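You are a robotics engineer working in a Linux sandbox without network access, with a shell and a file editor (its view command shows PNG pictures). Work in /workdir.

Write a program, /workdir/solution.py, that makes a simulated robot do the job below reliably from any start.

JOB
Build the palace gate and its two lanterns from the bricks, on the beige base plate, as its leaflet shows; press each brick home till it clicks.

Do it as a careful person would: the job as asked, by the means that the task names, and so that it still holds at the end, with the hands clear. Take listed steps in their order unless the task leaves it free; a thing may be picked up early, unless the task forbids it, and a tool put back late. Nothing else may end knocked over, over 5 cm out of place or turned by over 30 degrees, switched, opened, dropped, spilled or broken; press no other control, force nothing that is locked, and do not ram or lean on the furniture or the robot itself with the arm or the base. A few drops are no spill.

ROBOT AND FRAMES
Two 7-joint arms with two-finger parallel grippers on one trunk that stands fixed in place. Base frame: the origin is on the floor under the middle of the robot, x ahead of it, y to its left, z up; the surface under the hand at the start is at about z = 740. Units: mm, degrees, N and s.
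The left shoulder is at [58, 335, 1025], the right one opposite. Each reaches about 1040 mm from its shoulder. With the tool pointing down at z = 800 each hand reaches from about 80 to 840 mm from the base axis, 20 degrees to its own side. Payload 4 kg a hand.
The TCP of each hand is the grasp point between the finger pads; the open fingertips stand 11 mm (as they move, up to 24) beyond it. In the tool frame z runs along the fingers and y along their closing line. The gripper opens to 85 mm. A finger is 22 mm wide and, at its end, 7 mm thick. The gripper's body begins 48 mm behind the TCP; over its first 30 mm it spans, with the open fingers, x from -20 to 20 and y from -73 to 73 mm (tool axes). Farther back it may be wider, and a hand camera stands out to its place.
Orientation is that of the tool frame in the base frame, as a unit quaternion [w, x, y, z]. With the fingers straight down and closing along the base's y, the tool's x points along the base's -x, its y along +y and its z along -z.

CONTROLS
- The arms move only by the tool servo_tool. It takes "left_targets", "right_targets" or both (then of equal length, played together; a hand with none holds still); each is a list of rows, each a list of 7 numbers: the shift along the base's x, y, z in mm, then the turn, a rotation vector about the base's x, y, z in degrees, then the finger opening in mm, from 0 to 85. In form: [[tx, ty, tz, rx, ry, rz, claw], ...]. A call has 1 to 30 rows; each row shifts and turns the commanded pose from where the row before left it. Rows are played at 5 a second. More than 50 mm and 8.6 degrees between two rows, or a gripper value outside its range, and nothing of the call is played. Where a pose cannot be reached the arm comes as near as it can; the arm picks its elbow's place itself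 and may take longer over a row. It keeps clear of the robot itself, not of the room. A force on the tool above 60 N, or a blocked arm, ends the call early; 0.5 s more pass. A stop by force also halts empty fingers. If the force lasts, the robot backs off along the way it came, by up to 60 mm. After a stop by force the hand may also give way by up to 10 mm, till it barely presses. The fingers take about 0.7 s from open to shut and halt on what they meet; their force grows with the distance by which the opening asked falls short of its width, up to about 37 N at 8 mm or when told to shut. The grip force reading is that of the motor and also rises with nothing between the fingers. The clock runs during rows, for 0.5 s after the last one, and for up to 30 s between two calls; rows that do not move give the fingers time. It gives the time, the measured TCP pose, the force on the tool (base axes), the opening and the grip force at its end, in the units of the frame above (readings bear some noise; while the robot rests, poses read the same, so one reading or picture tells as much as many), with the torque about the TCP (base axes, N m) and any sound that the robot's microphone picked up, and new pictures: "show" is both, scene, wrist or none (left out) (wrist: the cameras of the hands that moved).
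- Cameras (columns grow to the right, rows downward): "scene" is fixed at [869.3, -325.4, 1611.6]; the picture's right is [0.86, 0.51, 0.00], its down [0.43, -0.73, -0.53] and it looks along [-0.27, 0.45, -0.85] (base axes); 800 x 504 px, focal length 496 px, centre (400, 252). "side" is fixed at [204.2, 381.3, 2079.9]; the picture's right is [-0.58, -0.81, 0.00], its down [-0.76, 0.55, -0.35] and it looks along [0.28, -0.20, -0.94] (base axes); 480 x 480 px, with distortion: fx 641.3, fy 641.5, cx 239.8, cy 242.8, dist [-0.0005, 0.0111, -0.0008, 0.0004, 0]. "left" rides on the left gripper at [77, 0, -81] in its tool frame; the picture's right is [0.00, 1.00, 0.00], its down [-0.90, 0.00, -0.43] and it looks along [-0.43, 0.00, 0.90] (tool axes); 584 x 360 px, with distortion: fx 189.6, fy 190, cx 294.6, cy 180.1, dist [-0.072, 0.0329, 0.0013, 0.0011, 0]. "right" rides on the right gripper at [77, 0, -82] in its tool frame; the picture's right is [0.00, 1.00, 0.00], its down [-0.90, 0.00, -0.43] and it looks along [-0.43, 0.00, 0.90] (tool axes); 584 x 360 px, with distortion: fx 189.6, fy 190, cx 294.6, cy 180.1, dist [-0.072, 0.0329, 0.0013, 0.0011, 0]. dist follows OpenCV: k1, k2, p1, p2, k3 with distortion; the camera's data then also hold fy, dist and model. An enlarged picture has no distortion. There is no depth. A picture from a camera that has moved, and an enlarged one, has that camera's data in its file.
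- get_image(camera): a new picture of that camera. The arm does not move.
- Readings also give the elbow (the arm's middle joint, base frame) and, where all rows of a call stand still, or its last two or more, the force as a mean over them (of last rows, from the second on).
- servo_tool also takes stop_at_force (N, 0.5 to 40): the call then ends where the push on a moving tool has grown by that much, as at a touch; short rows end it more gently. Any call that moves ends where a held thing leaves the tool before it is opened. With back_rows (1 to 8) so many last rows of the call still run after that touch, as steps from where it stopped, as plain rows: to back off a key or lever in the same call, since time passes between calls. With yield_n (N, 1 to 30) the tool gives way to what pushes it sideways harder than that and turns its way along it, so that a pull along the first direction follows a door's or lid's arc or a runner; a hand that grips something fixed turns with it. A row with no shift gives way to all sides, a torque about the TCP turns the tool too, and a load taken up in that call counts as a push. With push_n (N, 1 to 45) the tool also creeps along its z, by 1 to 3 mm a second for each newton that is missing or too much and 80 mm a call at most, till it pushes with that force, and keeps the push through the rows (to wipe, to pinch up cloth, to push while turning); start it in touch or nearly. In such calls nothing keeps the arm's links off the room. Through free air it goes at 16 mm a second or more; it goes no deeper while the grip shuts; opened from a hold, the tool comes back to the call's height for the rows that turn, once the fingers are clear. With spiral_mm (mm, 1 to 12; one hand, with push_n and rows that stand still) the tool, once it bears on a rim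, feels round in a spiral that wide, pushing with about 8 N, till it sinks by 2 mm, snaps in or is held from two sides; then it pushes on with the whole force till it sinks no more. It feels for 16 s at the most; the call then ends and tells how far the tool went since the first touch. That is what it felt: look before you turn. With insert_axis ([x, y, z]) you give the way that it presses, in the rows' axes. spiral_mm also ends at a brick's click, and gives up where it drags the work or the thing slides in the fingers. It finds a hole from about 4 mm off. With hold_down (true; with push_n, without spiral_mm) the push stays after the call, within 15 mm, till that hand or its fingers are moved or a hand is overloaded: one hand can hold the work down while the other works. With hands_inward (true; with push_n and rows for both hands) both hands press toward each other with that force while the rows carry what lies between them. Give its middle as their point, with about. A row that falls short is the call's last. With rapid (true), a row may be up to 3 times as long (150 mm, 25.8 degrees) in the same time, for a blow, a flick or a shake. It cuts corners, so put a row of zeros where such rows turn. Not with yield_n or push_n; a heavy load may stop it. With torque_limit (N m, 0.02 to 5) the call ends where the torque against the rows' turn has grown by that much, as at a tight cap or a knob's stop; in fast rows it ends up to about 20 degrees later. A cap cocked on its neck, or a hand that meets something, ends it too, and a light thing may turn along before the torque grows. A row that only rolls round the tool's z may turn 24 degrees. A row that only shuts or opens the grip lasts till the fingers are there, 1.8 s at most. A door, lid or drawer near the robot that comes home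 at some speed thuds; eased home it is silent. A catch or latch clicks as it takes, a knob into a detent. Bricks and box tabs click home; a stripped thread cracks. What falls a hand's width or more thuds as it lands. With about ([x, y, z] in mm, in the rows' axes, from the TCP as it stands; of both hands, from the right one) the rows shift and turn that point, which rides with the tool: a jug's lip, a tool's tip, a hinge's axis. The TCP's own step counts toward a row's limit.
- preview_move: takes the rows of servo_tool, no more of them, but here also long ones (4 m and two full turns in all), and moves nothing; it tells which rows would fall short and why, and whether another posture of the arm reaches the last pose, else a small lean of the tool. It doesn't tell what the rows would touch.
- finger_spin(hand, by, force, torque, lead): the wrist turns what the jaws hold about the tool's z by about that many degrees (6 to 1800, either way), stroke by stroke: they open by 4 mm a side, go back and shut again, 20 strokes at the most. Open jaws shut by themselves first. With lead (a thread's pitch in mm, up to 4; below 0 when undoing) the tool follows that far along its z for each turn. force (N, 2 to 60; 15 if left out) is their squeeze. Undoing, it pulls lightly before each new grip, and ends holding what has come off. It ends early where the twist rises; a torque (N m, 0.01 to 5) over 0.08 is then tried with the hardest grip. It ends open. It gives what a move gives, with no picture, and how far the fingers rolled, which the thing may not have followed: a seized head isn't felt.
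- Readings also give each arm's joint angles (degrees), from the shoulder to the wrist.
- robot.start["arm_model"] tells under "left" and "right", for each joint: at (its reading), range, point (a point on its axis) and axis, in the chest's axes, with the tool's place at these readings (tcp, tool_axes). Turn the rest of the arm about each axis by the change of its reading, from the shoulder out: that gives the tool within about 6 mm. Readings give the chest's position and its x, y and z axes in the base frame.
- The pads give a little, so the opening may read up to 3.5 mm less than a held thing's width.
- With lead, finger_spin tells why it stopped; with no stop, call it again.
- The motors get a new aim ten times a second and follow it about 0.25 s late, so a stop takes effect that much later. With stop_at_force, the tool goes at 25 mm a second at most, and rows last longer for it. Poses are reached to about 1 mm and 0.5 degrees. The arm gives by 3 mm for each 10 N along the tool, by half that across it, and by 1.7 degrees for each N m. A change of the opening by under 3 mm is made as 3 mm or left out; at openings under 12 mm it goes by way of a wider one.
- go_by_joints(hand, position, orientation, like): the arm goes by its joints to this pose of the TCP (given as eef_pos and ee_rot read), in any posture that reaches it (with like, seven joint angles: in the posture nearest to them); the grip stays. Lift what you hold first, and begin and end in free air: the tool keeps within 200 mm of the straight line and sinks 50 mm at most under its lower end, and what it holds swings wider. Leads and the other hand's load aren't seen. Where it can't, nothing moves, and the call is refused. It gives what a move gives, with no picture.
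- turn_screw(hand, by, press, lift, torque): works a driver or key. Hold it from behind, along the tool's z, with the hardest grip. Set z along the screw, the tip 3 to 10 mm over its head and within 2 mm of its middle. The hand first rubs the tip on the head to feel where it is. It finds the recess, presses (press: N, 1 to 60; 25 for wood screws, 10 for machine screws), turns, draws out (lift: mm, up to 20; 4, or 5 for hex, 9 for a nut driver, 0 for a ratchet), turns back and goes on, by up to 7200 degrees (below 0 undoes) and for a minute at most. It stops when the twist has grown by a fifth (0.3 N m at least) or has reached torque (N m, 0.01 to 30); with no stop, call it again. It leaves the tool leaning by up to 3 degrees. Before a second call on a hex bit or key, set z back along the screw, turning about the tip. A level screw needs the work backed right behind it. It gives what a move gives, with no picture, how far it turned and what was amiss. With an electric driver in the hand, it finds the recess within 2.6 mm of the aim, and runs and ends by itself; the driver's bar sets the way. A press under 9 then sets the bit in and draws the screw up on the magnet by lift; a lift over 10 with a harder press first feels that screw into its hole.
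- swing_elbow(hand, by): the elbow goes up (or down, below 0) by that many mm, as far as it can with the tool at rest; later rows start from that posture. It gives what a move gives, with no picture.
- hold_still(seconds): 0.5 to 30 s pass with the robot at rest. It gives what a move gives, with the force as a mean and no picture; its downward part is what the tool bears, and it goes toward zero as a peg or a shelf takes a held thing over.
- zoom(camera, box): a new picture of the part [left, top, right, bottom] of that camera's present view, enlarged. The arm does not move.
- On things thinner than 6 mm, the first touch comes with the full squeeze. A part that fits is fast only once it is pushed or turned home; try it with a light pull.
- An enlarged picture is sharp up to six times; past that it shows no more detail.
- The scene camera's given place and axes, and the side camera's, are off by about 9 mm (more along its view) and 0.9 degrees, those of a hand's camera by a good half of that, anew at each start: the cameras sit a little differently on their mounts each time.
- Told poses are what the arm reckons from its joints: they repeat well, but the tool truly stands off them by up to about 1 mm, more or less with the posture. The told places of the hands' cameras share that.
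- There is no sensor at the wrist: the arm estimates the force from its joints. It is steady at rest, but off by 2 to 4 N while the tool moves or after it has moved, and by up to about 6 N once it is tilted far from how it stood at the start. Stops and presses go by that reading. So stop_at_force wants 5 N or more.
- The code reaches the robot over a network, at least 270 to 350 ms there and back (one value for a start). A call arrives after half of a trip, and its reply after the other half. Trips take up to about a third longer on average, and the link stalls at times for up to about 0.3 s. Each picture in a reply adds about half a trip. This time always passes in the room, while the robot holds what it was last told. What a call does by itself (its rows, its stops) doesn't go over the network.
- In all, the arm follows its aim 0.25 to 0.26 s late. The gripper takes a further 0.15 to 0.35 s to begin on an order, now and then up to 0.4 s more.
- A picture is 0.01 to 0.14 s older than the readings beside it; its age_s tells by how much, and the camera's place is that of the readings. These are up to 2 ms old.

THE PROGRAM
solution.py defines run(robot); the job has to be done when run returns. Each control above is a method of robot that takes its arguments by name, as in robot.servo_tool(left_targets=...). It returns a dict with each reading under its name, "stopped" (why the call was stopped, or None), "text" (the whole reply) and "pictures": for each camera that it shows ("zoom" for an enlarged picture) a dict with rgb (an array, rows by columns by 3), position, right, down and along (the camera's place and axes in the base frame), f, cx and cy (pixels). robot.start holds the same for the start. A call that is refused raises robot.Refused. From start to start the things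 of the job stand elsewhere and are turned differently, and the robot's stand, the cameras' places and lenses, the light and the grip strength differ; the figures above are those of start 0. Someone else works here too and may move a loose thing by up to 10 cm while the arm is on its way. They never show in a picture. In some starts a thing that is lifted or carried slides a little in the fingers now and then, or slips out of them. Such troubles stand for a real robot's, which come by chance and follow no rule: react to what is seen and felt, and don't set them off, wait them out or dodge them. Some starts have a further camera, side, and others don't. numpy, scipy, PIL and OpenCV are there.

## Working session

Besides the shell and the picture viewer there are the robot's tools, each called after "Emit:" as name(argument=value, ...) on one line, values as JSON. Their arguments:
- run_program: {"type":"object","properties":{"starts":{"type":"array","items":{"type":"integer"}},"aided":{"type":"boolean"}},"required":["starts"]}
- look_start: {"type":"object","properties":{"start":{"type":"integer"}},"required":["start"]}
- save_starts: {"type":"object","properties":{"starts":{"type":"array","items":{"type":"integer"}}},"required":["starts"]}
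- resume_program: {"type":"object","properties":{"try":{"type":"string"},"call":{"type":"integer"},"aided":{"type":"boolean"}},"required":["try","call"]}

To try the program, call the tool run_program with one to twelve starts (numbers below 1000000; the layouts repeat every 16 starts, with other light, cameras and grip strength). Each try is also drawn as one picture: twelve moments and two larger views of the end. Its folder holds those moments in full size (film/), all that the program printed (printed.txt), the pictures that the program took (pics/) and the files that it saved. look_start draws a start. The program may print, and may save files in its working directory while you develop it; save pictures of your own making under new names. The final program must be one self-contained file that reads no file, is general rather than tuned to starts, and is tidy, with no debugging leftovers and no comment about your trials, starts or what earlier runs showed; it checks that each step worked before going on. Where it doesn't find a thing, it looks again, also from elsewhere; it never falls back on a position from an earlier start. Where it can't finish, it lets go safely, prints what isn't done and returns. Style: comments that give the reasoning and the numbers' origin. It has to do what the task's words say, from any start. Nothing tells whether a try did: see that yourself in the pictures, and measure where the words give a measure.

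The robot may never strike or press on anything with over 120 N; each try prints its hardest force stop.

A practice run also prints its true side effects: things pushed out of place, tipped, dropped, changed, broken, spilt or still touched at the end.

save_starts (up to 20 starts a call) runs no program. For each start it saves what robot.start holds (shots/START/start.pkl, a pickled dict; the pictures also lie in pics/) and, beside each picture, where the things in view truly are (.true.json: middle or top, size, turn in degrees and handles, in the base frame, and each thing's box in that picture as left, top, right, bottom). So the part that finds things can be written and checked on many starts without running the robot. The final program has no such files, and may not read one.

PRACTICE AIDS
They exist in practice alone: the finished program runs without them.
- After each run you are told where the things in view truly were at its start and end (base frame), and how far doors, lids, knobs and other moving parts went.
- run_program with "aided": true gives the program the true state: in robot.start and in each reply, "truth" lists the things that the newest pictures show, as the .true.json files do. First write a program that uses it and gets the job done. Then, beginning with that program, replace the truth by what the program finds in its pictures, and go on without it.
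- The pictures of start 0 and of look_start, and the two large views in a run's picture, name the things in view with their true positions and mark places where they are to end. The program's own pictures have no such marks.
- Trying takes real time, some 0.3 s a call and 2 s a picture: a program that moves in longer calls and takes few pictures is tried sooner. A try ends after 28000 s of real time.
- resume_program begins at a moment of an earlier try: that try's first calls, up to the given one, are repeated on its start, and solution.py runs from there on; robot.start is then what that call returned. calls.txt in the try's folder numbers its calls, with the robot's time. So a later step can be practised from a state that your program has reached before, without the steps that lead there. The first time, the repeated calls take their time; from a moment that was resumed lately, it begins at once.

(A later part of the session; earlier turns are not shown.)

```bash
cd /workdir && sed -n 1,360p src/g_job.py
```

```text
# ------------------------------------------------------------------ what is known of the table

WALL = box(-2000, 2000, 0, 500, -1000, 1500)


class Scene:
    """The plate, the bricks and what else the arms must mind; and the moves that only look at them."""

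    def __init__(self, robot):
        self.hands = [Hand(robot, "left"), Hand(robot, "right")]
        self.plate = None       # the plate's pose, turned the way that the model is built
        self.built = 0          # how many of the model's bricks are home
        self.bricks = []        # the loose ones
        self.fixtures = []      # (solid, pose) of the leaflet and of walls
        self.ground = None      # outline within which there is certainly table
        self.looks = 0

    def assembly(self, count=0):
        """(shape, pose on the plate) of the plate and what is built, or will be once `count` bricks are."""
        return alone(PLATE) + [(KINDS[kind], local) for kind, local in MODEL[:max(count, self.built)]]

    def known(self, without=None, count=0):
        """(shape, pose) of the plate and the bricks on and off it."""
        parts = [] if self.plate is None else [(shape, self.plate @ local) for shape, local in self.assembly(count)]
        return parts + [(brick.shape, brick.pose) for brick in self.bricks if brick is not without]

    def missing(self):
        """The kinds of which the model needs more than are known."""
        have = self.bricks + [hand.held for hand in self.hands if hand.held]
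        return list(Counter(kind for kind, _ in MODEL[self.built:]) - Counter(brick.kind for brick in have))

    def other(self, hand):
        return self.hands[hand is self.hands[0]]

    # -------------------------------------------------------------- getting about

    def room(self, hand, without=None, count=0, now=False):
        """The room as a hand will find it once the other one rests (or, with `now`, as it is)."""
        other = self.other(hand)
        stop = (other.tool, other.swivel) if now else (other.rest_pose, 0)
        centres, radii = other.arm.balls(other.arm.joints(*stop), hand_balls(48))
        small = [(shape.bounds, place) for shape, place in self.known(without, count)]
        return Room(self.fixtures, small, (centres[radii > 4], radii[radii > 4]))

    def travel(self, hand, tool, swivel=0, floor=0):
        stops = route(hand.arm, (hand.tool, hand.swivel), (tool, swivel), hand.balls(),
                      self.room(hand, now=True), floor)
        if stops is None:
            raise Setback(f"the {hand.name} arm has no clear way")
        log("travel", hand.name, [s[0][:3, 3].round().tolist() for s in stops])  #DBG
        hand.follow(stops)

    def rest(self, hand):
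        if not hand.parked:
            self.travel(hand, hand.rest_pose)
            hand.parked = True

    def viewpoint(self, hand, point, height, headings, slant=0.17):
        """A (tool pose, swivel) from which the camera sees a point between its foot and the fingers, or None.

        Headings turn the hand from its camera facing the shoulder; `slant` is the tangent of the ray to the point.
        """
        room, shoulder = self.room(hand), hand.arm.shoulder
        bearing = np.degrees(np.arctan2(point[1] - shoulder[1], point[0] - shoulder[0]))
        for back, higher in ((0, 0), (40, 0), (0, 60), (80, 0), (40, 110), (130, 0)):
            for heading in headings:
                axes = turn(Z, bearing + heading * hand.arm.side) @ DOWN
                spot = point + Z * (height + higher)
                spot -= axes[:, 0] * (CAMERA[0, 3] - slant * (height + higher - CAMERA[2, 3]))
                spot -= back * unit((spot - shoulder * (1, 0.5, 1)) * (1, 1, 0))
                tool = within_reach(hand.arm, pose(spot, axes), 705)
                found = postures(hand.arm, [tool], np.vstack([hand_balls(85), hand.balls()]), room, 20)
                if found and found[0] < 6:
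                    return tool, found[1]
        return None

    # -------------------------------------------------------------- the first look round

    def survey(self, ahead):
        """Finds the plate, the bricks, the leaflet and any wall, and how each camera sits."""
        views, outward = [], []
        for hand, offsets in zip(self.hands, ((-193, 47), (-53, -293))):
            hand.mount, side = np.eye(4), hand.arm.side
            # Two views a hand cover the table's width; the outer one keeps the elbow near its shoulder's plane.
            for offset in offsets:
                y = hand.arm.shoulder[1] + side * offset
                self.travel(hand, pose((ahead, y, TABLE + 260), turn(Z, 90 * side) @ DOWN))
                views.append(hand.look_wide())
                if offset == max(offsets):
                    outward.append(hand.look([[130, 110, 460, 313]]))
        patches = beige_patches(views)
        if not patches:
            raise Setback("the plate is not in sight")
        self.find_fixtures(views, outward, patches[0])
        for hand in self.hands[::-1]:
            self.calibrate(hand, np.array([*patches[0][:2], TABLE]), [view for view in views if view.hand == hand.name])
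            for view in views + outward:
                if view.hand == hand.name:
                    view.camera = view.camera @ hand.mount
        self.find_fixtures(views, outward, self.plate[:2, 3])
        self.bricks = distinct([brick for view in views for brick in find_bricks(view, self.is_bare_table)])
        corners = [brick.middle for brick in self.bricks] + list(carry(self.plate, PLATE.body.corners))
        self.ground = cv2.convexHull(np.float32([corner[:2] for corner in corners]))
        log("survey", self.plate[:2, 3], yaw_of(self.plate), [(p[:2, 3], yaw_of(p)) for _, p in self.fixtures], len(self.bricks), self.missing())  #DBG

    def find_fixtures(self, views, outward, plate):
        leaflet = find_leaflet(views, plate)
        self.fixtures = [(LEAFLET, leaflet)] if leaflet is not None else []
        for hand, view in zip(self.hands, outward):
            wall = find_wall([view], hand.arm.side, abs(hand.arm.shoulder[1]) + 70)
            if wall is not None:
                self.fixtures.append((WALL, wall))

    def calibrate(self, hand, point, views):
        """Measures how the hand's camera sits by looking at the plate from three sides."""
        self.rest(self.other(hand))
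        fits = []
        for headings, height in (((280, 260, 300), 150), ((190, 170, 210), 125), ((90, 110, 70), 150),
                                 ((235, 145), 175), ((50, 310), 175)):
            stop = self.viewpoint(hand, point, height, headings) if len(fits) < 3 else None
            if stop:
                self.travel(hand, *stop)
                fits += filter(None, [find_bare_plate(hand.look_at(point + circle(12) * 100, least=1.7))])
        if len(fits) < 2:
            raise Setback("the plate could not be measured")
        mount, plate = mount_error(fits)
        # The far views add the long base that shows how the camera is turned about the tool's axis.
        for view in views:
            fit = refine(view, alone(PLATE), view.camera @ inv(view.camera @ mount) @ plate, FREE, 3.0)
            fit = refine(view, alone(PLATE), fit.pose, FREE, 1.0)
            if fit.share > 0.5 and fit.match > 0.6:
                fits.append(fit)
        hand.mount, self.plate = mount_error(fits)
        log("mount", hand.name, hand.mount[:3, 3], rotvec(hand.mount[:3, :3]), self.plate[:2, 3], yaw_of(self.plate), [round(f.match, 2) for f in fits])  #DBG

    def is_in_the_open(self, spot):
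        """Whether a spot lies before the robot's stand, and not in the leaflet or a wall."""
        point = np.array([*spot[:2], TABLE + 3])
        return spot[0] > 250 and all(solid.distance(carry(inv(place), point)) > -5 for solid, place in self.fixtures)

    def is_bare_table(self, spot):
        point = np.array([*spot[:2], TABLE + 3])
        solids = self.fixtures + [(shape.body, place) for shape, place in self.known()]
        return spot[0] > 250 and all(solid.distance(carry(inv(place), point)) > 3 for solid, place in solids)

    # -------------------------------------------------------------- looking again

    def next_headings(self):
        """Each look comes from another side than the one before."""
        self.looks += 1
        return np.roll((180, 270, 90, 225, 135, 300, 60), -self.looks)

    def search(self, point):
        """Looks round a point and, while a brick is missing, from another side and on over the whole table."""
        sweep = sorted((np.array([x, y, TABLE]) for x in (450, 700) for y in (-220, 90, 400)),
                       key=lambda spot: norm(spot - point))
        for spot in [point, point, self.plate[:3, 3], *sweep]:
            self.look_round(np.array([*spot[:2], TABLE]))
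            if not self.missing():
                return

    def look_round(self, point):
        """Looks at the table round a point and puts right what is known of the plate and the bricks."""
        hand = min(self.hands, key=lambda hand: (
            not hand.held, norm(hand.arm.shoulder[:2] - point[:2]) + 100 * hand.parked))
        self.rest(self.other(hand))
        stop = self.viewpoint(hand, point, 220, self.next_headings())
        if stop is None:
            return
        self.travel(hand, *stop, floor=TABLE + 220)     # over the finished gate, wherever it is
        if not hand.held:
            hand.set_opening(85)
        view = hand.look_wide().behind(hand.load())
        plate = find_assembly(view.behind(self.known()[self.built + 1:]), self.assembly(), self.plate)
        note("round", view, self.assembly(), plate, plate=self.plate, point=point, bricks=[(b.kind, b.pose) for b in self.bricks], missing=self.missing(), fixtures=[p for _, p in self.fixtures])  #DBG
        if plate.match > 0.45 and plate.share > 0.25:
            self.plate = flat(*plate.pose[:2, 3], TABLE, yaw_of(plate.pose))
        for brick in list(self.bricks):
            fit = refine(view.behind(self.known(brick)), alone(brick.shape), brick.pose, ON_TABLE, 3.0)
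            if fit.share > 0.7 and fit.match < 0.35:
                log("ROUND gone", brick.kind, brick.middle, fit.match)  #DBG
                self.bricks.remove(brick)
        known = self.known()
        found = [brick for brick in find_bricks(view.behind(known), self.is_bare_table) if brick.quality > 0.62]
        self.bricks += found
        log("ROUND plate %.2f %.2f" % (plate.match, plate.share), self.plate[:2, 3], "found", [(b.kind, b.middle, b.quality) for b in found], "missing", self.missing())  #DBG
        for kind in self.missing():
            known = self.known()
            spots = [spot for spot in [*busy_spots(view, known, 0.07), *covered_spots(plate)] if self.is_in_the_open(spot)]
            far = find_fallen(view.behind(known), sorted(spots, key=lambda spot: norm(spot - point)), kind, known)
            log("FALLEN", kind, far and (carry(far.pose, KINDS[kind].middle), far.pose[2, :3], far.match, far.evidence))  #DBG
            note("far", view, alone(KINDS[kind]), far)  #DBG
            if far:
                self.look_closely(hand, kind, far)

    def look_closely(self, hand, kind, far):
        """Lists a brick that a far view promised, if a near and slanting one bears it out."""
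        shape, known = KINDS[kind], self.known()
        middle = carry(far.pose, shape.middle)
        stop = self.viewpoint(hand, middle, 100, self.next_headings(), 0.4)
        if stop is None:
            return
        self.travel(hand, *stop)
        view = hand.look_at(middle + circle(8) * (shape.radius + 30)).behind(known + hand.load())
        parts = alone(shape)
        guided = locate(view, parts, spun(far.pose, (-6, 0, 6), shape.middle), 10)
        fits = [settle(view, shape, fit, known) for fit in (guided, find_fallen(view, [middle], kind, known)) if fit]
        near = max((fit for fit in fits if fit.match > 0.5 and looks_like(view, kind, fit.pose)), default=None,
                   key=lambda fit: fit.evidence + refine(far.view, parts, fit.pose, FREE[:3]).evidence)
        log("NEAR", kind, [(carry(f.pose, shape.middle), f.pose[2, :3], f.match, f.evidence, f is near) for f in fits])  #DBG
        note("near", view, parts, near)  #DBG
        if near:
            self.bricks.append(Brick(kind, near.pose))

    def sight(self, hand, brick):
        """Measures a brick from the hand's hover over it."""
        shape, parts, known = brick.shape, alone(brick.shape), self.known(brick)
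        view = hand.look_at(brick.middle + circle(8) * (shape.radius + 22)).behind(known)
        fit = locate(view, parts, spun(brick.pose, range(-9, 10, 3), shape.middle), 11)
        if fit and len(shape.studs) > 4:
            fit = best_row(view, parts, fit)
        if fit and (not brick.standing or fit.match < 0.55):
            fit = settle(view, shape, fit, known)
        log("sight", brick.kind, fit and ("%.2f" % fit.match, fit.pose[:3, 3] - brick.pose[:3, 3], rotvec(fit.pose[:3, :3] @ brick.pose[:3, :3].T)))  #DBG
        note("sight", view, parts, fit)  #DBG
        if not fit or fit.match < 0.45 or not looks_like(view, brick.kind, fit.pose):
            self.bricks.remove(brick)
            raise Setback(f"the {brick.kind} is not where it was", brick.middle)
        brick.pose = fit.pose

    def measure_plate(self, hand, local, cover):
        """A view of a seat on the plate, and the plate's pose in that camera's eyes; `cover` hides part of it."""
        corners = PLATE.body.corners
        view = hand.look_at(np.vstack([carry(self.plate, corners), carry(self.plate @ local, corners * 0.3)]), least=1.8)
        fit = fit_assembly(view.behind(cover), self.assembly(), spun(self.plate, (-2, -1, 0, 1, 2)), 7)
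        log("seat %.2f %.2f" % (fit.match, fit.share), fit.pose[:3, 3] - self.plate[:3, 3], rotvec(fit.pose[:3, :3] @ self.plate[:3, :3].T))  #DBG
        note("seat", view, self.assembly(), fit)  #DBG
        if fit.match < 0.45:
            raise Setback("the plate is not where it was", self.plate[:3, 3])
        self.plate = flat(*fit.pose[:2, 3], TABLE, yaw_of(fit.pose))
        return view, fit.pose

    def inspect(self, hand):
        """How far the model's next brick stands over its seat; None if it is not seen there."""
        kind, local = MODEL[self.built]
        parts = alone(KINDS[kind])
        view, plate = self.measure_plate(hand, local, [(KINDS[kind], self.plate @ local)])
        view, seat = view.behind([(shape, plate @ at) for shape, at in self.assembly()[1:]]), plate @ local
        fit = strongest(refine(view, parts, shifted(seat, Z * gap), FREE[[2]], 1.0) for gap in (0, 2, 4))
        tilted = refine(view, parts, fit.pose, FREE[2:5], 1.0); log("INSPECT", self.built, kind, "%.2f gap %.2f" % (fit.match, fit.pose[2, 3] - seat[2, 3]), rotvec(tilted.pose[:3, :3] @ seat[:3, :3].T), looks_like(view, kind, fit.pose))  #DBG
        note("inspect", view, parts, fit)  #DBG
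        return fit.pose[2, 3] - seat[2, 3] if fit.match > 0.42 and looks_like(view, kind, fit.pose) else None


# ------------------------------------------------------------------ planning

class Plan:
    """Take `brick` with `hand` by `grip`, and bring it to `goal`: its seat if `final`, else a place on the table."""

    def __init__(self, cost, hand, brick, grip, goal, final):
        self.cost, self.hand, self.brick, self.grip, self.goal, self.final = cost, hand, brick, grip, goal, final


def cheapest(plans):
    return min(filter(None, plans), key=lambda plan: plan.cost, default=None)


class Planner:
    """Chooses brick, hand and grip. Costs count about a second each, or a risk that is worth as much."""

    def __init__(self, scene):
        self.scene, self.hands = scene, scene.hands
        self.failures = 0       # since the last brick went home
        self.dice = np.random.default_rng(0)

    def whim(self):
        """A random cost, so that what keeps failing is not tried the same way for ever."""
        return self.dice.uniform(0, 8 * max(self.failures - 1, 0))

    def orient_plate(self):
        """Takes the bare plate the way round in which the model is easier to reach."""
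        scene, efforts = self.scene, []
        plates = symmetric(PLATE, scene.plate)
        for plate in plates:
            scene.plate = plate
            efforts.append(sum(min([way[0] for way in self.seatings(index)], default=300) for index in range(len(MODEL))))
        scene.plate = plates[np.argmin(efforts)]

    def seatings(self, index, without=None):
        """The ways (cost, hand, grip) to press a brick of the model home, the cheapest first."""
        kind, local = MODEL[index]
        grips, ways = building_grips(kind, local[2, 3] < COURSE), []
        for hand in self.hands:
            room = self.scene.room(hand, without, index)
            ways += [(grip.cost + found[0], hand, grip) for grip in grips
                     for found in [can_seat(hand.arm, self.scene.plate @ local, grip, room)] if found]
        return sorted(ways, key=lambda way: way[0])

    def seatings_for(self, brick):
        uses = [index for index in range(self.scene.built, len(MODEL)) if MODEL[index][0] == brick.kind]
        return self.seatings(uses[0], brick) if uses else []

    def errand(self, hand, take, bring):
        """The cost of the way between two tool poses: changing hands, the distance and the joints' turns."""
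        now, take_at, bring_at = (hand.arm.joints(*stop) for stop in ((hand.tool, hand.swivel), (take, 0), (bring, 0)))
        return (3 * hand.parked + 0.01 * norm((take - bring)[:3, 3])
                + 0.025 * np.abs(take_at - bring_at).max() + 0.01 * np.abs(take_at - now).max())

    def plan(self):
        """The next errand: a fallen brick first, then the model's next one, else a brick that is in its way."""
        scene = self.scene
        kind, local = MODEL[scene.built]
        wanted = [brick for brick in scene.bricks if brick.kind == kind]
        for bricks in [[brick] for brick in scene.bricks if not brick.standing] + [wanted]:
            ways = {brick: self.seatings_for(brick) for brick in bricks}
            best = cheapest(self.plan_seat(brick, ways[brick]) for brick in bricks
                            if brick.kind == kind and brick.up[2] > 0.85)
            # Setting a brick down and taking it anew costs about 22.
            if best is None or best.cost > ways[best.brick][0][0] + 22:
                best = cheapest([best] + [self.plan_relay(brick, ways[brick]) for brick in bricks
                                          if ways[brick] or not brick.standing])
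            if best:
                return best
        if not wanted:
            raise Setback(f"no loose {kind} is in sight", scene.plate[:3, 3])
        points = np.array([carry(scene.plate, local[:3, 3])] + [brick.middle for brick in wanted])
        nearness = {brick: brick.distance(points).min() + self.whim() for brick in scene.bricks}
        for brick in sorted(scene.bricks, key=nearness.get):
            best = 0 < nearness[brick] < 60 and self.plan_relay(brick, self.seatings_for(brick))
            if best:
                return best
        raise Setback(f"there is no way to bring a {kind} to its place", points[-1])

    def plan_seat(self, brick, seatings):
        """The best one grip that takes a brick and presses it home, or None."""
        seat = self.scene.plate @ MODEL[self.scene.built][1]
        rooms = {hand: self.scene.room(hand, brick) for hand in self.hands}
        best = None
        for cost, hand, grip in seatings:
            for spin in symmetric(brick.shape, np.eye(4)) if best is None or cost < best.cost else ():
                # The brick keeps its frame; the grip and the seat are turned instead.
                turned = grip.holding(grip.in_tool @ inv(spin))
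                found = can_take(hand.arm, brick.pose, turned, rooms[hand])
                if found:
                    total = cost + found[0] + self.errand(hand, brick.pose @ turned.tool, seat @ grip.tool) + self.whim()
                    best = cheapest([best, Plan(total, hand, brick, turned, seat @ inv(spin), True)])
        return best

    def free_spots(self, brick):
        """(cost, point) on the table with room round it, 45 mm apart; the nearest to the brick's way first."""
        scene = self.scene
        spots = MAP[::7, ::7].reshape(-1, 2)
        spots = spots[[cv2.pointPolygonTest(scene.ground, (float(x), float(y)), True) > 15 for x, y in spots]]
        points = np.column_stack([spots, np.full(len(spots), TABLE + 3)])
        solids = [(shape.body, place) for shape, place in scene.known(brick)] + scene.fixtures
        room = np.min([solid.distance(carry(inv(place), points)) for solid, place in solids], 0) - brick.shape.radius
        cost = 0.012 * (norm(points - brick.middle) + norm(points - scene.plate[:3, 3])) + 0.25 * np.maximum(35 - room, 0)
        kept = []
```

```bash
cd /workdir && sed -n 361,710p src/g_job.py
```

```text
        for i in np.argsort(cost):
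            if room[i] > 12 and all(norm(points[i] - point) > 45 for _, point in kept):
                kept.append((cost[i], points[i]))
        return kept

    def plan_relay(self, brick, seatings):
        """The best grip that only sets a brick down where, and so that, a better one can take it; or None."""
        shape = brick.shape
        rooms = {hand: self.scene.room(hand, brick) for hand in self.hands}
        takes = []
        for grip in fetching_grips(shape, brick.up, brick.standing):
            if takes and grip.cost > min(take[0] for take in takes) + 8:
                break
            takes += [(grip.cost + found[0] + self.whim(), hand, grip) for hand in self.hands
                      for found in [can_take(hand.arm, brick.pose, grip, rooms[hand])] if found]
        best = None
        for cost, hand, grip in sorted(takes, key=lambda take: take[0])[:4]:
            held, rest = grip.holding(), shape.rest_near(grip.release)
            onward = seatings[:6] if rest[2] > 0.9 else [
                (0.2 * next_grip.cost, next_hand, next_grip)
                for next_grip in fetching_grips(shape, rest, False)[:12] for next_hand in self.hands]
            for count, (spot_cost, spot) in enumerate(self.free_spots(brick)):
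                if best and count > 8:
                    break
                for yaw in range(0, 360, 30):
                    place = shape.lying(turn(Z, yaw) @ righting(grip.release), spot)
                    found = can_take(hand.arm, place, held, rooms[hand])
                    then = found and next((next_cost + way[0] for next_cost, next_hand, next_grip in onward for way in [
                        can_take(next_hand.arm, shape.settled(place), next_grip, rooms[next_hand])] if way),
                        None if onward else 0)
                    if then is not None:
                        total = 14 + spot_cost + then + 0.5 * (
                            cost + found[0] + self.errand(hand, brick.pose @ grip.tool, place @ held.tool))
                        best = cheapest([best, Plan(total, hand, brick, grip, place, False)])
        return best

    def plan_aside(self, hand):
        """The nearest place at which a hand can let go of what it holds."""
        brick, room = hand.held, self.scene.room(hand)
        brick.pose = hand.tool @ hand.grip.in_tool
        for _, spot in self.free_spots(brick):
            plans = [Plan(self.errand(hand, hand.tool, place @ hand.grip.tool) + found[0], hand, brick, hand.grip, place, False)
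                     for yaw in range(0, 360, 45)
                     for place in [brick.shape.lying(turn(Z, yaw) @ righting(hand.grip.release), spot)]
                     for found in [can_take(hand.arm, place, hand.grip, room)] if found]
            if plans:
                return cheapest(plans)
        raise Setback(f"there is no place to put the {brick.kind} down")


# ------------------------------------------------------------------ the job

class Job:
    def __init__(self, robot):
        self.scene = Scene(robot)
        self.planner = Planner(self.scene)
        self.origin = None      # where the plate lay at first

    def prepare(self):
        """Surveys the table, if need be from nearer and from farther."""
        for ahead in (590, 500, 660):
            try:
                self.scene.survey(ahead)
                break
            except Setback as setback:
                log("SETBACK", 0, setback)  #DBG
                failure = setback
        else:
            raise failure
        self.planner.orient_plate()
        self.origin = self.scene.plate[:3, 3]

    # -------------------------------------------------------------- taking a brick and setting it down

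    def take(self, plan):
        scene, hand, brick, grip = self.scene, plan.hand, plan.brick, plan.grip
        scene.rest(scene.other(hand))
        room = scene.room(hand, brick)
        hand.set_opening(min(grip.opening, hand.asked))
        scene.travel(hand, shifted(brick.pose @ grip.tool, grip.lift(brick.pose)),
                     can_take(hand.arm, brick.pose, grip, room)[1])
        hand.set_opening(grip.opening)
        for _ in range(3):
            scene.sight(hand, brick)
            if not can_take(hand.arm, brick.pose, grip, room, 1.0):
                raise Setback(f"the {brick.kind} needs another grip")
            tool, lift = brick.pose @ grip.tool, grip.lift(brick.pose)
            offset = norm((shifted(tool, lift) - hand.tool)[:3, 3])
            if offset > 1.5:
                hand.move(shifted(tool, lift))
            if offset < 5:
                break
        feel = grip.lowest < 2
        hand.move(shifted(tool, Z * 3 * feel), stop_at_force=10)
        if hand.tool[2, 3] > tool[2, 3] + 5:
            raise Setback("the fingers met something on the way down", brick.middle)
        if feel:
            # The arm's 1 mm of doubt is much on a 6.4 mm edge: feel for the table, then clear it.
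            hand.nudge(-Z * 11, pace=0.8, stop_at_force=5)
            log("touch", hand.tool[2, 3] - tool[2, 3])  #DBG
            hand.move(shifted(hand.tool, Z * (tip_length(grip.width) - tip_length(grip.opening) + 1.0)))
        scene.bricks.remove(brick)
        hand.grasp(brick, grip)
        hand.nudge(lift, pace=10)
        if not hand.measure_held():
            raise Setback(f"the {brick.kind} is not seen in the fingers", brick.middle)

    def put_down(self, plan):
        scene, hand, brick, goal = self.scene, plan.hand, plan.brick, plan.goal
        room = scene.room(hand)
        # A brick that sits oddly in the fingers is let go from the pose that was meant.
        found = can_take(hand.arm, goal, hand.grip, room, 1.0)
        scene.travel(hand, shifted(goal @ hand.grip.tool, hand.grip.lift(goal)), found[1] if found else 0)
        hand.measure_held()
        grip = hand.grip.holding(hand.in_tool)
        if not can_take(hand.arm, goal, grip, room, 1.0):
            grip = hand.grip
        hand.move(shifted(goal @ grip.tool, Z * 3), stop_at_force=10)
        if not hand.stopped:
            hand.nudge(-Z * 8, pace=1.0, stop_at_force=5)
        brick.pose = brick.shape.settled(hand.tool @ hand.in_tool)
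        hand.let_go(grip.opening)
        scene.bricks.append(brick)
        hand.nudge(grip.lift(goal))

    # -------------------------------------------------------------- pressing a brick home

    def measure_home(self, hand, local):
        """The tool's pose with the held brick home; brick and seat are seen by the same camera from the same place."""
        if not hand.measure_held():
            raise Setback(f"the {hand.held.kind} is not seen in the fingers", hand.tool[:3, 3])
        seat = self.scene.measure_plate(hand, local, hand.load())[1] @ local
        return flat(*seat[:3, 3], yaw_of(seat)) @ inv(hand.in_tool)

    def feel_for_studs(self, hand, home, radius):
        """Sets the brick on the studs with 3.5 N and circles, till it drops 1 mm onto their rounded rims.

        It has to be within about 0.5 mm for that. Once it is, it takes the light plate along, and leaves
        it a little toward where the circling ends: so that is the side on which the plate lay at first.
        """
        shape, rim = hand.held.shape, shifted(home, Z * STUD_HEIGHT)
        middle = carry(rim @ hand.in_tool, (0, 0, 0))
        twist = np.degrees(0.2 * radius / shape.half[0]) * (shape.half[0] > 20)
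        back = self.origin - self.scene.plate[:3, 3]
        last = np.degrees(np.arctan2(back[1], back[0])) + 15
        aims = [rim, hand.leaning(rim, 3.5), hand.leaning(rim, 3.5)]
        for k, r in enumerate([*np.linspace(1.0, radius, 18), radius / 2, 0]):
            step = turn(Z, last + 55 * (k - 18)) @ X * r
            about = pose(middle + step, turn(Z, twist * np.sin(k * 1.7) * (r > 0))) @ pose(-middle)
            aims.append(hand.leaning(about @ rim, 3.5))
        hand.through(aims)

    def press(self, hand, home, local):
        """Presses the held brick onto its studs as far as the grip allows."""
        scene = self.scene
        own = local[:3, 3]
        # A neighbour in the same course leaves 0.3 mm of room, so the brick passes its top 2 mm aside.
        aside = sum((unit(own - other[:3, 3]) for _, other in MODEL[:scene.built]
                     if abs(other[2, 3] - own[2]) < 1 and norm(own - other[:3, 3]) < 50), np.zeros(3))
        aside = scene.plate[:3, :3] @ aside * 2
        if norm((home - hand.tool)[:2, 3]) > 2 or aside.any():
            hand.move(shifted(home, Z * SEAT_HOVER + aside))
        hand.move(shifted(home, Z * 7.5 + aside), stop_at_force=10)
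        if hand.stopped:
            raise Setback("the brick met something on the way down", home[:3, 3])
        clicks = hand.clicks
        for radius in (2.4, 2.8, 3.2, 3.6, 3.6):
            hand.move(shifted(home, Z * 7))
            self.feel_for_studs(hand, home, radius)
            first = home  #DBG
            home = self.measure_home(hand, local)
            miss = (hand.tool - home)[:3, 3]
            log("LANDED", scene.built, radius, "moved", (hand.tool - first)[:3, 3] @ hand.tool[:3, :3], "miss", miss @ hand.tool[:3, :3], rotvec(hand.tool[:3, :3] @ home[:3, :3].T))  #DBG
            if norm(miss[:2]) < 1.5 and miss[2] < STUD_HEIGHT + 1.5:
                # The pads hold about as many newtons along them as the grip force reads.
                hand.push_down(min(0.85 * hand.squeeze, 32))
                log("PUSHED", scene.built, hand.held.kind, "clicks", hand.clicks - clicks, "grip", hand.squeeze)  #DBG
                if hand.clicks > clicks:
                    return
                home = self.measure_home(hand, local)
                miss = (hand.tool - home)[:3, 3]
                log("AFTER", miss @ hand.tool[:3, :3])  #DBG
            if norm(miss[:2]) < 1.5 and miss[2] < STUD_HEIGHT - 0.7:
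                return
            hand.move(shifted(hand.tool, Z * 4))
        raise Setback(f"the {hand.held.kind} would not go onto its studs", home[:3, 3])

    def seat(self, plan):
        scene, hand = self.scene, plan.hand
        local, home = inv(scene.plate) @ plan.goal, None
        for _ in range(3):
            seat = scene.plate @ local
            found = can_seat(hand.arm, seat, hand.grip.holding(hand.in_tool), scene.room(hand), 0)
            if not found:
                raise Setback(f"the {plan.brick.kind} cannot be seated as it sits in the fingers")
            hover = shifted(seat @ inv(hand.in_tool), Z * SEAT_HOVER)
            if home is not None and norm((hover - hand.tool)[:3, 3]) < 10:
                break
            scene.travel(hand, hover, found[1])
            home = self.measure_home(hand, local)
        clicks = hand.clicks
        try:
            self.press(hand, home, local)
        finally:
            # A brick that may have caught is never lifted: the plate would come along.
            if hand.held and (hand.tool @ hand.in_tool)[2, 3] < seat[2, 3] + STUD_HEIGHT + 2:
                hand.let_go(plan.grip.width + 10)
        hand.nudge(Z * SEAT_HOVER)
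        self.finish(hand, hand.clicks > clicks)

    def press_on_top(self, hand, index):
        """From its hover, presses on a brick's studs with the shut fingertips; tells whether something clicked."""
        kind, local = MODEL[index]
        shape, hover, opening, clicks = KINDS[kind], hand.aim, hand.asked, hand.clicks
        axes = hover[:3, :3]
        hand.set_opening(0)
        for x in (-12,) if shape.form == "slope" else (0, -24, 24) if shape.half[0] > 30 else (0,):
            top = carry(self.scene.plate @ local, (x, 0, shape.height + 2 * STUD_HEIGHT))
            tool = pose(top - axes[:, 2] * tip_length(0) + Z * 11 * abs(axes[2, 0]), axes)
            hand.move(shifted(tool, Z * 6))
            hand.nudge(-Z * 16, pace=1.5, stop_at_force=6)
            hand.push_down(42)
            log("ONTOP", index, x, hand.clicks - clicks)  #DBG
            hand.move(shifted(tool, Z * 10))
            if hand.clicks > clicks:
                break
        hand.move(hover)
        hand.set_opening(opening)
        return hand.clicks > clicks

    def finish(self, hand, clicked):
        """From its hover, checks the brick on the next seat, presses it again if need be and counts it as built."""
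        scene = self.scene
        kind, local = MODEL[scene.built]
        gap = scene.inspect(hand)
        for _ in range(2):
            if gap is not None and (gap > 1.0 or not clicked):
                more = self.press_on_top(hand, scene.built)
                clicked, gap = clicked or more, scene.inspect(hand)
                if not more:
                    break
        # The studs begin to hold at a gap of 3 mm; a brick well below that is not taken off again.
        if not (clicked if gap is None else gap < 2.2):
            raise Setback(f"the {kind} is not home", carry(scene.plate, local[:3, 3]))
        scene.built += 1

    def visit(self, index):
        """Brings an empty hand to the hover over a seat, and gives that hand."""
        scene = self.scene
        ways = self.planner.seatings(index)
        if not ways:
            raise Setback(f"the place of the {MODEL[index][0]} is out of reach")
        _, hand, grip = ways[0]
        seat = scene.plate @ MODEL[index][1]
        scene.rest(scene.other(hand))
        hand.set_opening(grip.width + 10)
        scene.travel(hand, shifted(seat @ grip.tool, Z * SEAT_HOVER), can_seat(hand.arm, seat, grip, scene.room(hand), 0)[1])
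        return hand

    def make_fast(self):
        """Each brick clicks once, and a joint that springs open pops: if a click is owed, presses on all tops."""
        scene = self.scene
        places = np.array([local[:3, 3] for _, local in MODEL])
        for index, place in enumerate(places):
            on_top = not ((norm(places[:, :2] - place[:2]) < 70) & (places[:, 2] > place[2])).any()
            if on_top and sum(hand.clicks - hand.pops for hand in scene.hands) < len(MODEL):
                hand = self.visit(index)
                scene.measure_plate(hand, MODEL[index][1], [])
                self.press_on_top(hand, index)

    # -------------------------------------------------------------- the whole of it

    def recover(self, setback):
        """Lifts the hands, finds out how things lie now and sets down what is held."""
        scene = self.scene
        for hand in scene.hands:
            hand.back_off()
        if setback.point is not None or scene.missing():
            scene.search(scene.plate[:3, 3] if setback.point is None else setback.point)
        for hand in scene.hands:
            if hand.held:
                self.put_down(self.planner.plan_aside(hand))
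        # A brick that stands on the next seat may have caught there, so it is pressed before it is ever lifted.
        kind, local = MODEL[scene.built]
        seat = carry(scene.plate @ local, KINDS[kind].middle)
        for brick in scene.bricks:
            if brick.kind == kind and brick.up[2] > 0.98 and norm(brick.middle - seat) < 7:
                scene.bricks.remove(brick)
                try:
                    self.finish(self.visit(scene.built), False)
                except Setback:
                    scene.bricks.append(brick)
                return

    def build(self):
        scene, planner = self.scene, self.planner
        setback = Setback("some bricks were not seen") if scene.missing() else None
        errands = 0
        while scene.built < len(MODEL):
            built = scene.built
            try:
                if setback:
                    self.recover(setback)
                    setback = None
                else:
                    plan = planner.plan()
                    log("PLAN", scene.built, plan.brick.kind, plan.brick.middle, plan.hand.name, "final" if plan.final else plan.goal[:2, 3], "up", plan.brick.up, "release", plan.grip.release, "down", (plan.brick.pose @ plan.grip.tool)[:3, 2], "w %.0f cost %.0f" % (plan.grip.width, plan.cost))  #DBG
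                    errands += 1
                    self.take(plan)
                    (self.seat if plan.final else self.put_down)(plan)
            except Setback as new:
                log("SETBACK", scene.built, new)  #DBG
                setback = new
                planner.failures += 1
            if scene.built > built:
                planner.failures = errands = 0
            elif planner.failures > 12 or errands > 20:
                raise setback or Setback("moving the bricks about does not help")
        self.make_fast()

    def clear_hands(self):
        """Sets down what is held and draws both arms in."""
        for hand in self.scene.hands * 2:       # one arm may be in the other's way the first time
            try:
                hand.back_off()
                if hand.held:
                    self.put_down(self.planner.plan_aside(hand))
                self.scene.rest(hand)
            except Setback as setback:
                log("SETBACK", self.scene.built, setback)  #DBG
                print(f"While clearing the hands: {setback}.")
                if hand.held:
                    hand.set_down_here()


def run(robot):
    job = Job(robot)
    try:
        job.prepare()
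        job.build()
    except Setback as setback:
        log("GAVE UP", job.scene.built, setback)  #DBG
        left = ", ".join(kind for kind, _ in MODEL[job.scene.built:]) or "the last press on the tops"
        print(f"Not finished: {setback}. Still to do: {left}.")
    job.clear_hands()
    print(f"{job.scene.built} of {len(MODEL)} bricks are home.")
    log("END", job.scene.built, "clicks", [(h.clicks, h.pops) for h in job.scene.hands], "plate moved", job.scene.plate[:3, 3] - job.origin)  #DBG
```

```bash
cd /workdir && cat lib.py show.py ev.sh st.py exp_loop.py mk.py; grep -n -m1 "PLAN" runs/017_start8/log.txt; awk '/PLAN/{c++} c==1' runs/017_start8/log.txt | cut -c1-220 | head -50
```

```text
import glob,pickle,time
def log(*a): pass
def note(*a,**k): pass
def keep_view(*a): pass
for _f in sorted(glob.glob('/workdir/src/[a-y]_*.py')): exec(compile(open(_f).read(),_f,'exec'))
def campose(p): 
    R=np.stack([p['right'],p['down'],p['along']],1); u,_,vt=np.linalg.svd(R); return pose(p['position'],u@vt)
def toolpose(st,h):
    q=st[h+'_ee_rot']; return pose(st[h+'_eef_pos'],Rotation.from_quat([*q[1:],q[0]]).as_matrix())
def mkview(es):
    rgb,f,c=stitch([e['pic'] for e in es]); e=es[0]
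    return View(rgb,f,c,campose(e['pic']),e['cam'])
def load(s):
    L=pickle.load(open(f'/workdir/data/s{s}.pkl','rb'))
    sv=[mkview([e for e in L[1:] if e['tag']==t]) for t in ('survey377','survey137','survey-277','survey-37')]
    cal=[mkview([e]) for e in L[1:] if e['tag']=='cal']
    return L[0]['truth'],sv,cal
def draw(view,fits,k=1,crop=None,labels=None):
    im=cv2.resize(np.clip(view.rgb,0,255).astype(np.uint8)[:,:,::-1],None,fx=k,fy=k,interpolation=cv2.INTER_CUBIC)
    for i,f in enumerate(fits):
        if len(f.points)<12: continue
        px=(view.project(f.points)+.5)*k-.5
        for p,w in zip(px,f.weights): cv2.circle(im,tuple(int(round(v*8)) for v in p),6 if k>1 else 3,(0,255,0) if w>.4 else (255,0,255),-1,cv2.LINE_AA,3)
        if labels: cv2.putText(im,labels[i],(int(px[:,0].min()),int(px[:,1].min())-3),0,.45,(255,255,0),1,cv2.LINE_AA)
    if crop is not None: im=im[crop[1]*k:crop[3]*k,crop[0]*k:crop[2]*k]
    return im

def notes(run):
    out=[]; f=open(f'/workdir/runs/{run}/notes.pkl','rb')
    try:
        while True: out.append(pickle.load(f))
    except Exception: pass
    return out
def noteview(N,n,camera=None):
    e=next(x for x in N if x['tag']=='view' and x['n']==n)
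    v=View(cv2.imdecode(np.frombuffer(e['png'],np.uint8),1),e['f'],e['centre'],e['camera'] if camera is None else camera,e['hand']); v.tool=e['tool']
    v.hiders=[(s,e['tool']) for s in hand_solids(e['opening'])]; v.opening=e['opening']
    return v
def noteparts(e): return [(PLATE if k=='plate' else KINDS[k],l) for k,l in e['parts']]
np.set_printoptions(precision=2,suppress=True,linewidth=180,legacy='1.25')
from lib import *
import sys
# show.py run n1 n2 ... : notes' fits drawn on views (serial numbers)
N=notes(sys.argv[1]); ims=[]
k=2 if len(sys.argv)<=6 else 1
for n in map(int,sys.argv[2:]):
    es=[e for e in N if e['n']==n and e['tag']!='view']
    v=noteview(N,n,es[0]['camera'] if es else None)
    fits=[Fit(v,noteparts(e),e['pose']) for e in es if e['pose'] is not None]
    im=draw(v,fits,k); im=cv2.resize(im,(876,538) if k==2 else (584,359),interpolation=cv2.INTER_AREA)
    cv2.putText(im,'%d %s'%(n,' '.join('%s %.2f'%(e['tag'],e['match']) for e in es)),(5,18),0,.6,(0,255,255),1,cv2.LINE_AA); ims.append(im)
c=2 if k==2 else 3
while len(ims)%c: ims.append(ims[0]*0)
cv2.imwrite('v/t.png',np.vstack([np.hstack(ims[i:i+c]) for i in range(0,len(ims),c)]))
#!/bin/bash
# ev.sh RUN_start : events without the readings
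grep -E "^(SETBACK|PLAN|ROUND|FALLEN|NEAR|INSPECT|ONTOP|END|GAVE|REFUSED|AFTER|sight)" runs/$1/log.txt | cut -c1-${2:-230}
import sys,re,glob
for d in sorted(glob.glob(f'runs/{sys.argv[1]}_*')):
    L=open(d+'/log.txt').read().splitlines(); o=[]; cur=''
    for l in L:
        if l.startswith('PLAN'): o.append(cur); w=l.split(); cur=w[1]+('' if 'final' in l else 'r')+':'
        elif l.startswith('LANDED'): cur+='L'
        elif l.startswith('   P '): last=l.split()[1]
        elif l.startswith('PUSHED'): cur+=last+('' if 'clicks 1' in l else 'x' if 'clicks 0' in l else 'cc'); grip=l.split()[-1]
        elif l.startswith('ONTOP'): cur+='T'+last
        elif l.startswith('SETBACK'): cur+=' <%s>'%l.split(' ',2)[2][:45]
    print(d[9:],'grip',grip,' '.join(o+[cur]))

COUNT, PROB = 4, 0.8
_seat = Job.seat
_rng = []
def seat_with_drops(self, plan):
    scene, hand = self.scene, plan.hand
    if not _rng: _rng.append(np.random.default_rng(int(abs(self.origin[0] * 100))))
    rng = _rng[0]
    if self.planner.failures == 0 and rng.random() < PROB:
        spots = self.planner.free_spots(plan.brick)[:12]
        on_plate = rng.random() < 0.4
        for _ in range(60):
            p = carry(scene.plate, rng.uniform(-1, 1, 3) * (75, 60, 0)) if on_plate else spots[rng.integers(len(spots))][1]
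            height = MODEL[scene.built][1][2, 3] + rng.uniform(25, 50) if on_plate else rng.uniform(40, 110)
            lean = rng.uniform(-25, 25) if on_plate else rng.uniform(-60, 60)
            tool = pose((*p[:2], TABLE + height + 35), turn(Z, rng.uniform(0, 360)) @ turn(X, rng.uniform(-1, 1) * (10 if on_plate else 40)) @ turn(Y, lean) @ DOWN)
            found = postures(hand.arm, [tool], hand.balls(), scene.room(hand), 10)
            if found and route(hand.arm, (hand.tool, hand.swivel), (tool, found[1]), hand.balls(), scene.room(hand, now=True), 0):
                scene.travel(hand, tool, found[1])
                point = carry(hand.tool @ hand.in_tool, plan.brick.shape.middle)
                hand.let_go(55); hand.set_opening(0)
                raise Setback(f"DROP {plan.brick.kind} {on_plate}", point)
    _seat(self, plan)
Job.seat = seat_with_drops
MODEL = MODEL[:COUNT]
import sys,glob
# mk.py final | mk.py dbg [extra.py ...]
src=''.join(open(f).read() for f in sorted(glob.glob('/workdir/src/*.py')))
if sys.argv[1]=='final': src=''.join(l for l in src.splitlines(True) if '#DBG' not in l)
else: src=open('/workdir/dbg.py').read()+src+''.join(open(f).read() for f in sys.argv[2:])
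open('/workdir/solution.py','w').write(src); compile(src,'solution.py','exec'); print(len(src.splitlines()),'lines')
43:PLAN 0 grey 2x3 [382.29  89.98 749.6 ] left final up [0. 0. 1.] release [0. 0. 1.] down [ 0.  0. -1.] w 32 cost 8
PLAN 0 grey 2x3 [382.29  89.98 749.6 ] left final up [0. 0. 1.] release [0. 0. 1.] down [ 0.  0. -1.] w 32 cost 8
    l 107.00 [598.5 174.7 889.9] F [ 0.41 -1.64  0.29] T [0.22, -0.01, -0.15] op 48.30 0.20 sw 3 
travel left [[382.0, 90.0, 808.0]]
    l 114.10 [382.8  89.6 808.4] F [ 1.2 -1.5 -0.3] T [0.46, 0.11, -0.17] op 48.30 0.00 sw 1 
    view 12
sight grey 2x3 ('0.74', array([-0.05, -0.34,  0.  ]), array([ 0.  ,  0.  , -0.07]))
    l 117.10 [381.6  89.8 768.4] F [ 0.3 -0.9 -0.1] T [0.22, -0.04, 0.07] op 48.30 0.10 sw 1 
    l 119.20 [381.6  89.8 768.8] F [ 0.43 -0.62  0.09] T [0.15, -0.03, 0.07] op 31.60 38.20 sw 1 
    l 120.80 [381.7  90.3 807.1] F [ 1.2 -0.3 -1.3] T [0.09, 0.11, -0.25] op 31.60 38.50 sw 1 
    view 13
held 0.63 [ 0.08 -0.49 29.21] d [-0.53 -0.49  0.41] [ 0.03 -0.52 -0.52]
travel left [[634.0, 114.0, 806.0]]
    l 124.50 [633.9 114.2 805.3] F [ 0.6 -1.1 -0.6] T [0.1, -0.18, -0.2] op 31.60 38.10 sw 1 
    view 14
held 0.61 [ 0.23 -0.06 28.56] d [ 0.15  0.43 -0.65] [0.1  0.07 0.17]
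    view 15
seat 0.75 0.53 [-0.15 -0.13  0.28] [-0.05  0.05 -0.  ]
    l 127.50 [633.5 113.5 783.2] F [ 0.9 -0.4 -0.5] T [0.14, 0.08, -0.08] op 31.60 38.10 sw 1 
    l 128.50 [633.8 113.7 782.3] F [ 1.5 -0.6 -0.7] T [0.19, 0.21, -0.15] op 31.60 38.30 sw 1 
    l 134.30 [635.  113.9 778.4] F [ 0.35 -1.65  2.84] T [0.25, -0.22, -0.15] op 31.60 38.40 sw 1 
    view 16
held 0.62 [ 1.08 -0.25 28.5 ] d [ 0.85 -0.19 -0.06] [-0.01  0.35 -0.  ]
    view 17
seat 0.73 0.36 [18.19  1.92  0.29] [-0.02  0.06 -0.18]
LANDED 0 2.40 moved [ 1.34  0.38 -3.16] miss [-16.17   0.03  -3.4 ] [ 0.03 -0.47  0.1 ]
    l 136.70 [634.8 113.9 782.8] F [ 0.2 -1.4 -0.9] T [0.19, -0.06, -0.1] op 31.60 38.20 sw 1 
    l 138.10 [651.3 116.3 782.4] F [-0.2 -0.6 -1.8] T [0.19, -0.09, -0.23] op 31.60 38.80 sw 1 
    l 143.90 [651.  115.8 778.4] F [-0.14 -0.85  4.26] T [0.35, 0.03, -0.19] op 31.60 38.80 sw 1 
    view 18
held 0.63 [ 0.72 -0.57 28.59] d [-0.36 -0.32  0.09] [ 0.03 -0.02  0.19]
    view 19
seat 0.71 0.41 [-0.48  0.53  0.14] [-0.03  0.05 -0.22]
LANDED 0 2.80 moved [-0.08 -0.16 -3.24] miss [ 0.11 -0.04 -3.29] [-0.07 -0.11  0.02]
    l 146.80 [651.1 115.7 778.2] F [-1.73 -0.89 12.89] T [0.36, 0.07, -0.17] op 31.60 38.70 sw 1 
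   P 12 0.2 [-1.73 -0.89 12.89] 0
    l 148.40 [650.9 115.7 775.4] F [ 0.52 -0.27 15.  ] T [0.24, 0.02, -0.11] op 31.60 38.30 sw 1 {'heard': 'click'}
   P 19 3.0 [ 0.52 -0.27 15.  ] 1
    l 149.80 [650.9 115.7 775.4] F [-0.15 -0.99  3.07] T [0.21, 0.02, -0.1] op 31.60 38.90 sw 1 
PUSHED 0 grey 2x3 clicks 1 grip 38.90
    l 151.00 [651. 116. 774.] F [-0.15 -1.14  1.34] T [0.2, -0.23, -0.15] op 41.30 0.10 sw 1 
    l 152.20 [651.7 115.8 804.2] F [ 0.5 -0.6 -0.5] T [0.14, -0.03, -0.2] op 41.30 0.10 sw 1 
    view 20
seat 0.76 0.64 [ 0.2  -0.13  0.17] [-0.05  0.04  0.02]
INSPECT 0 grey 2x3 0.68 gap -0.02 [-0.04  0.   -0.  ] True
```

```bash
cd /workdir && python3 show.py 017_start8 15 17 19 20; head -43 runs/017_start8/log.txt | grep -E "survey|mount"; ls runs/017_start8 runs/017_start8/film | head -40; cat runs/017_start8/*.txt | grep -i -E "plate" | head -8 | cut -c1-250
```

```text
mount right [ 1.85 -4.46 10.21] [0.37 0.13 0.26] [589.23 139.54] 6.48 [0.88, 0.84, 0.86, 0.89]
mount left [-5.65 -0.32  1.04] [-0.61 -0.22  0.12] [590.88 141.55] 6.51 [0.87, 0.86, 0.9, 0.9]
survey [590.88 141.55] 6.51 [(array([806., 237.]), -2.0), (array([599., 594.]), -1.0)] 20 []
runs/017_start8:
calls.txt
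film
film.png
log.txt
notes.pkl
pics
printed.txt
solution.py

runs/017_start8/film:
00_0s.png
01_25s.png
02_57s.png
03_78s.png
04_107s.png
05_128s.png
06_161s.png
07_212s.png
08_252s.png
09_298s.png
10_369s.png
11_422s.png
ROUND plate 0.79 1.00 [608.55 143.62] found [] missing ['grey 2x3']
ROUND plate 0.82 0.55 [608.13 143.4 ] found [] missing []
ROUND plate 0.81 1.00 [609.31 143.44] found [] missing []
END 4 clicks [(4, 0), (0, 0)] plate moved [18.16  2.23  0.  ]
```

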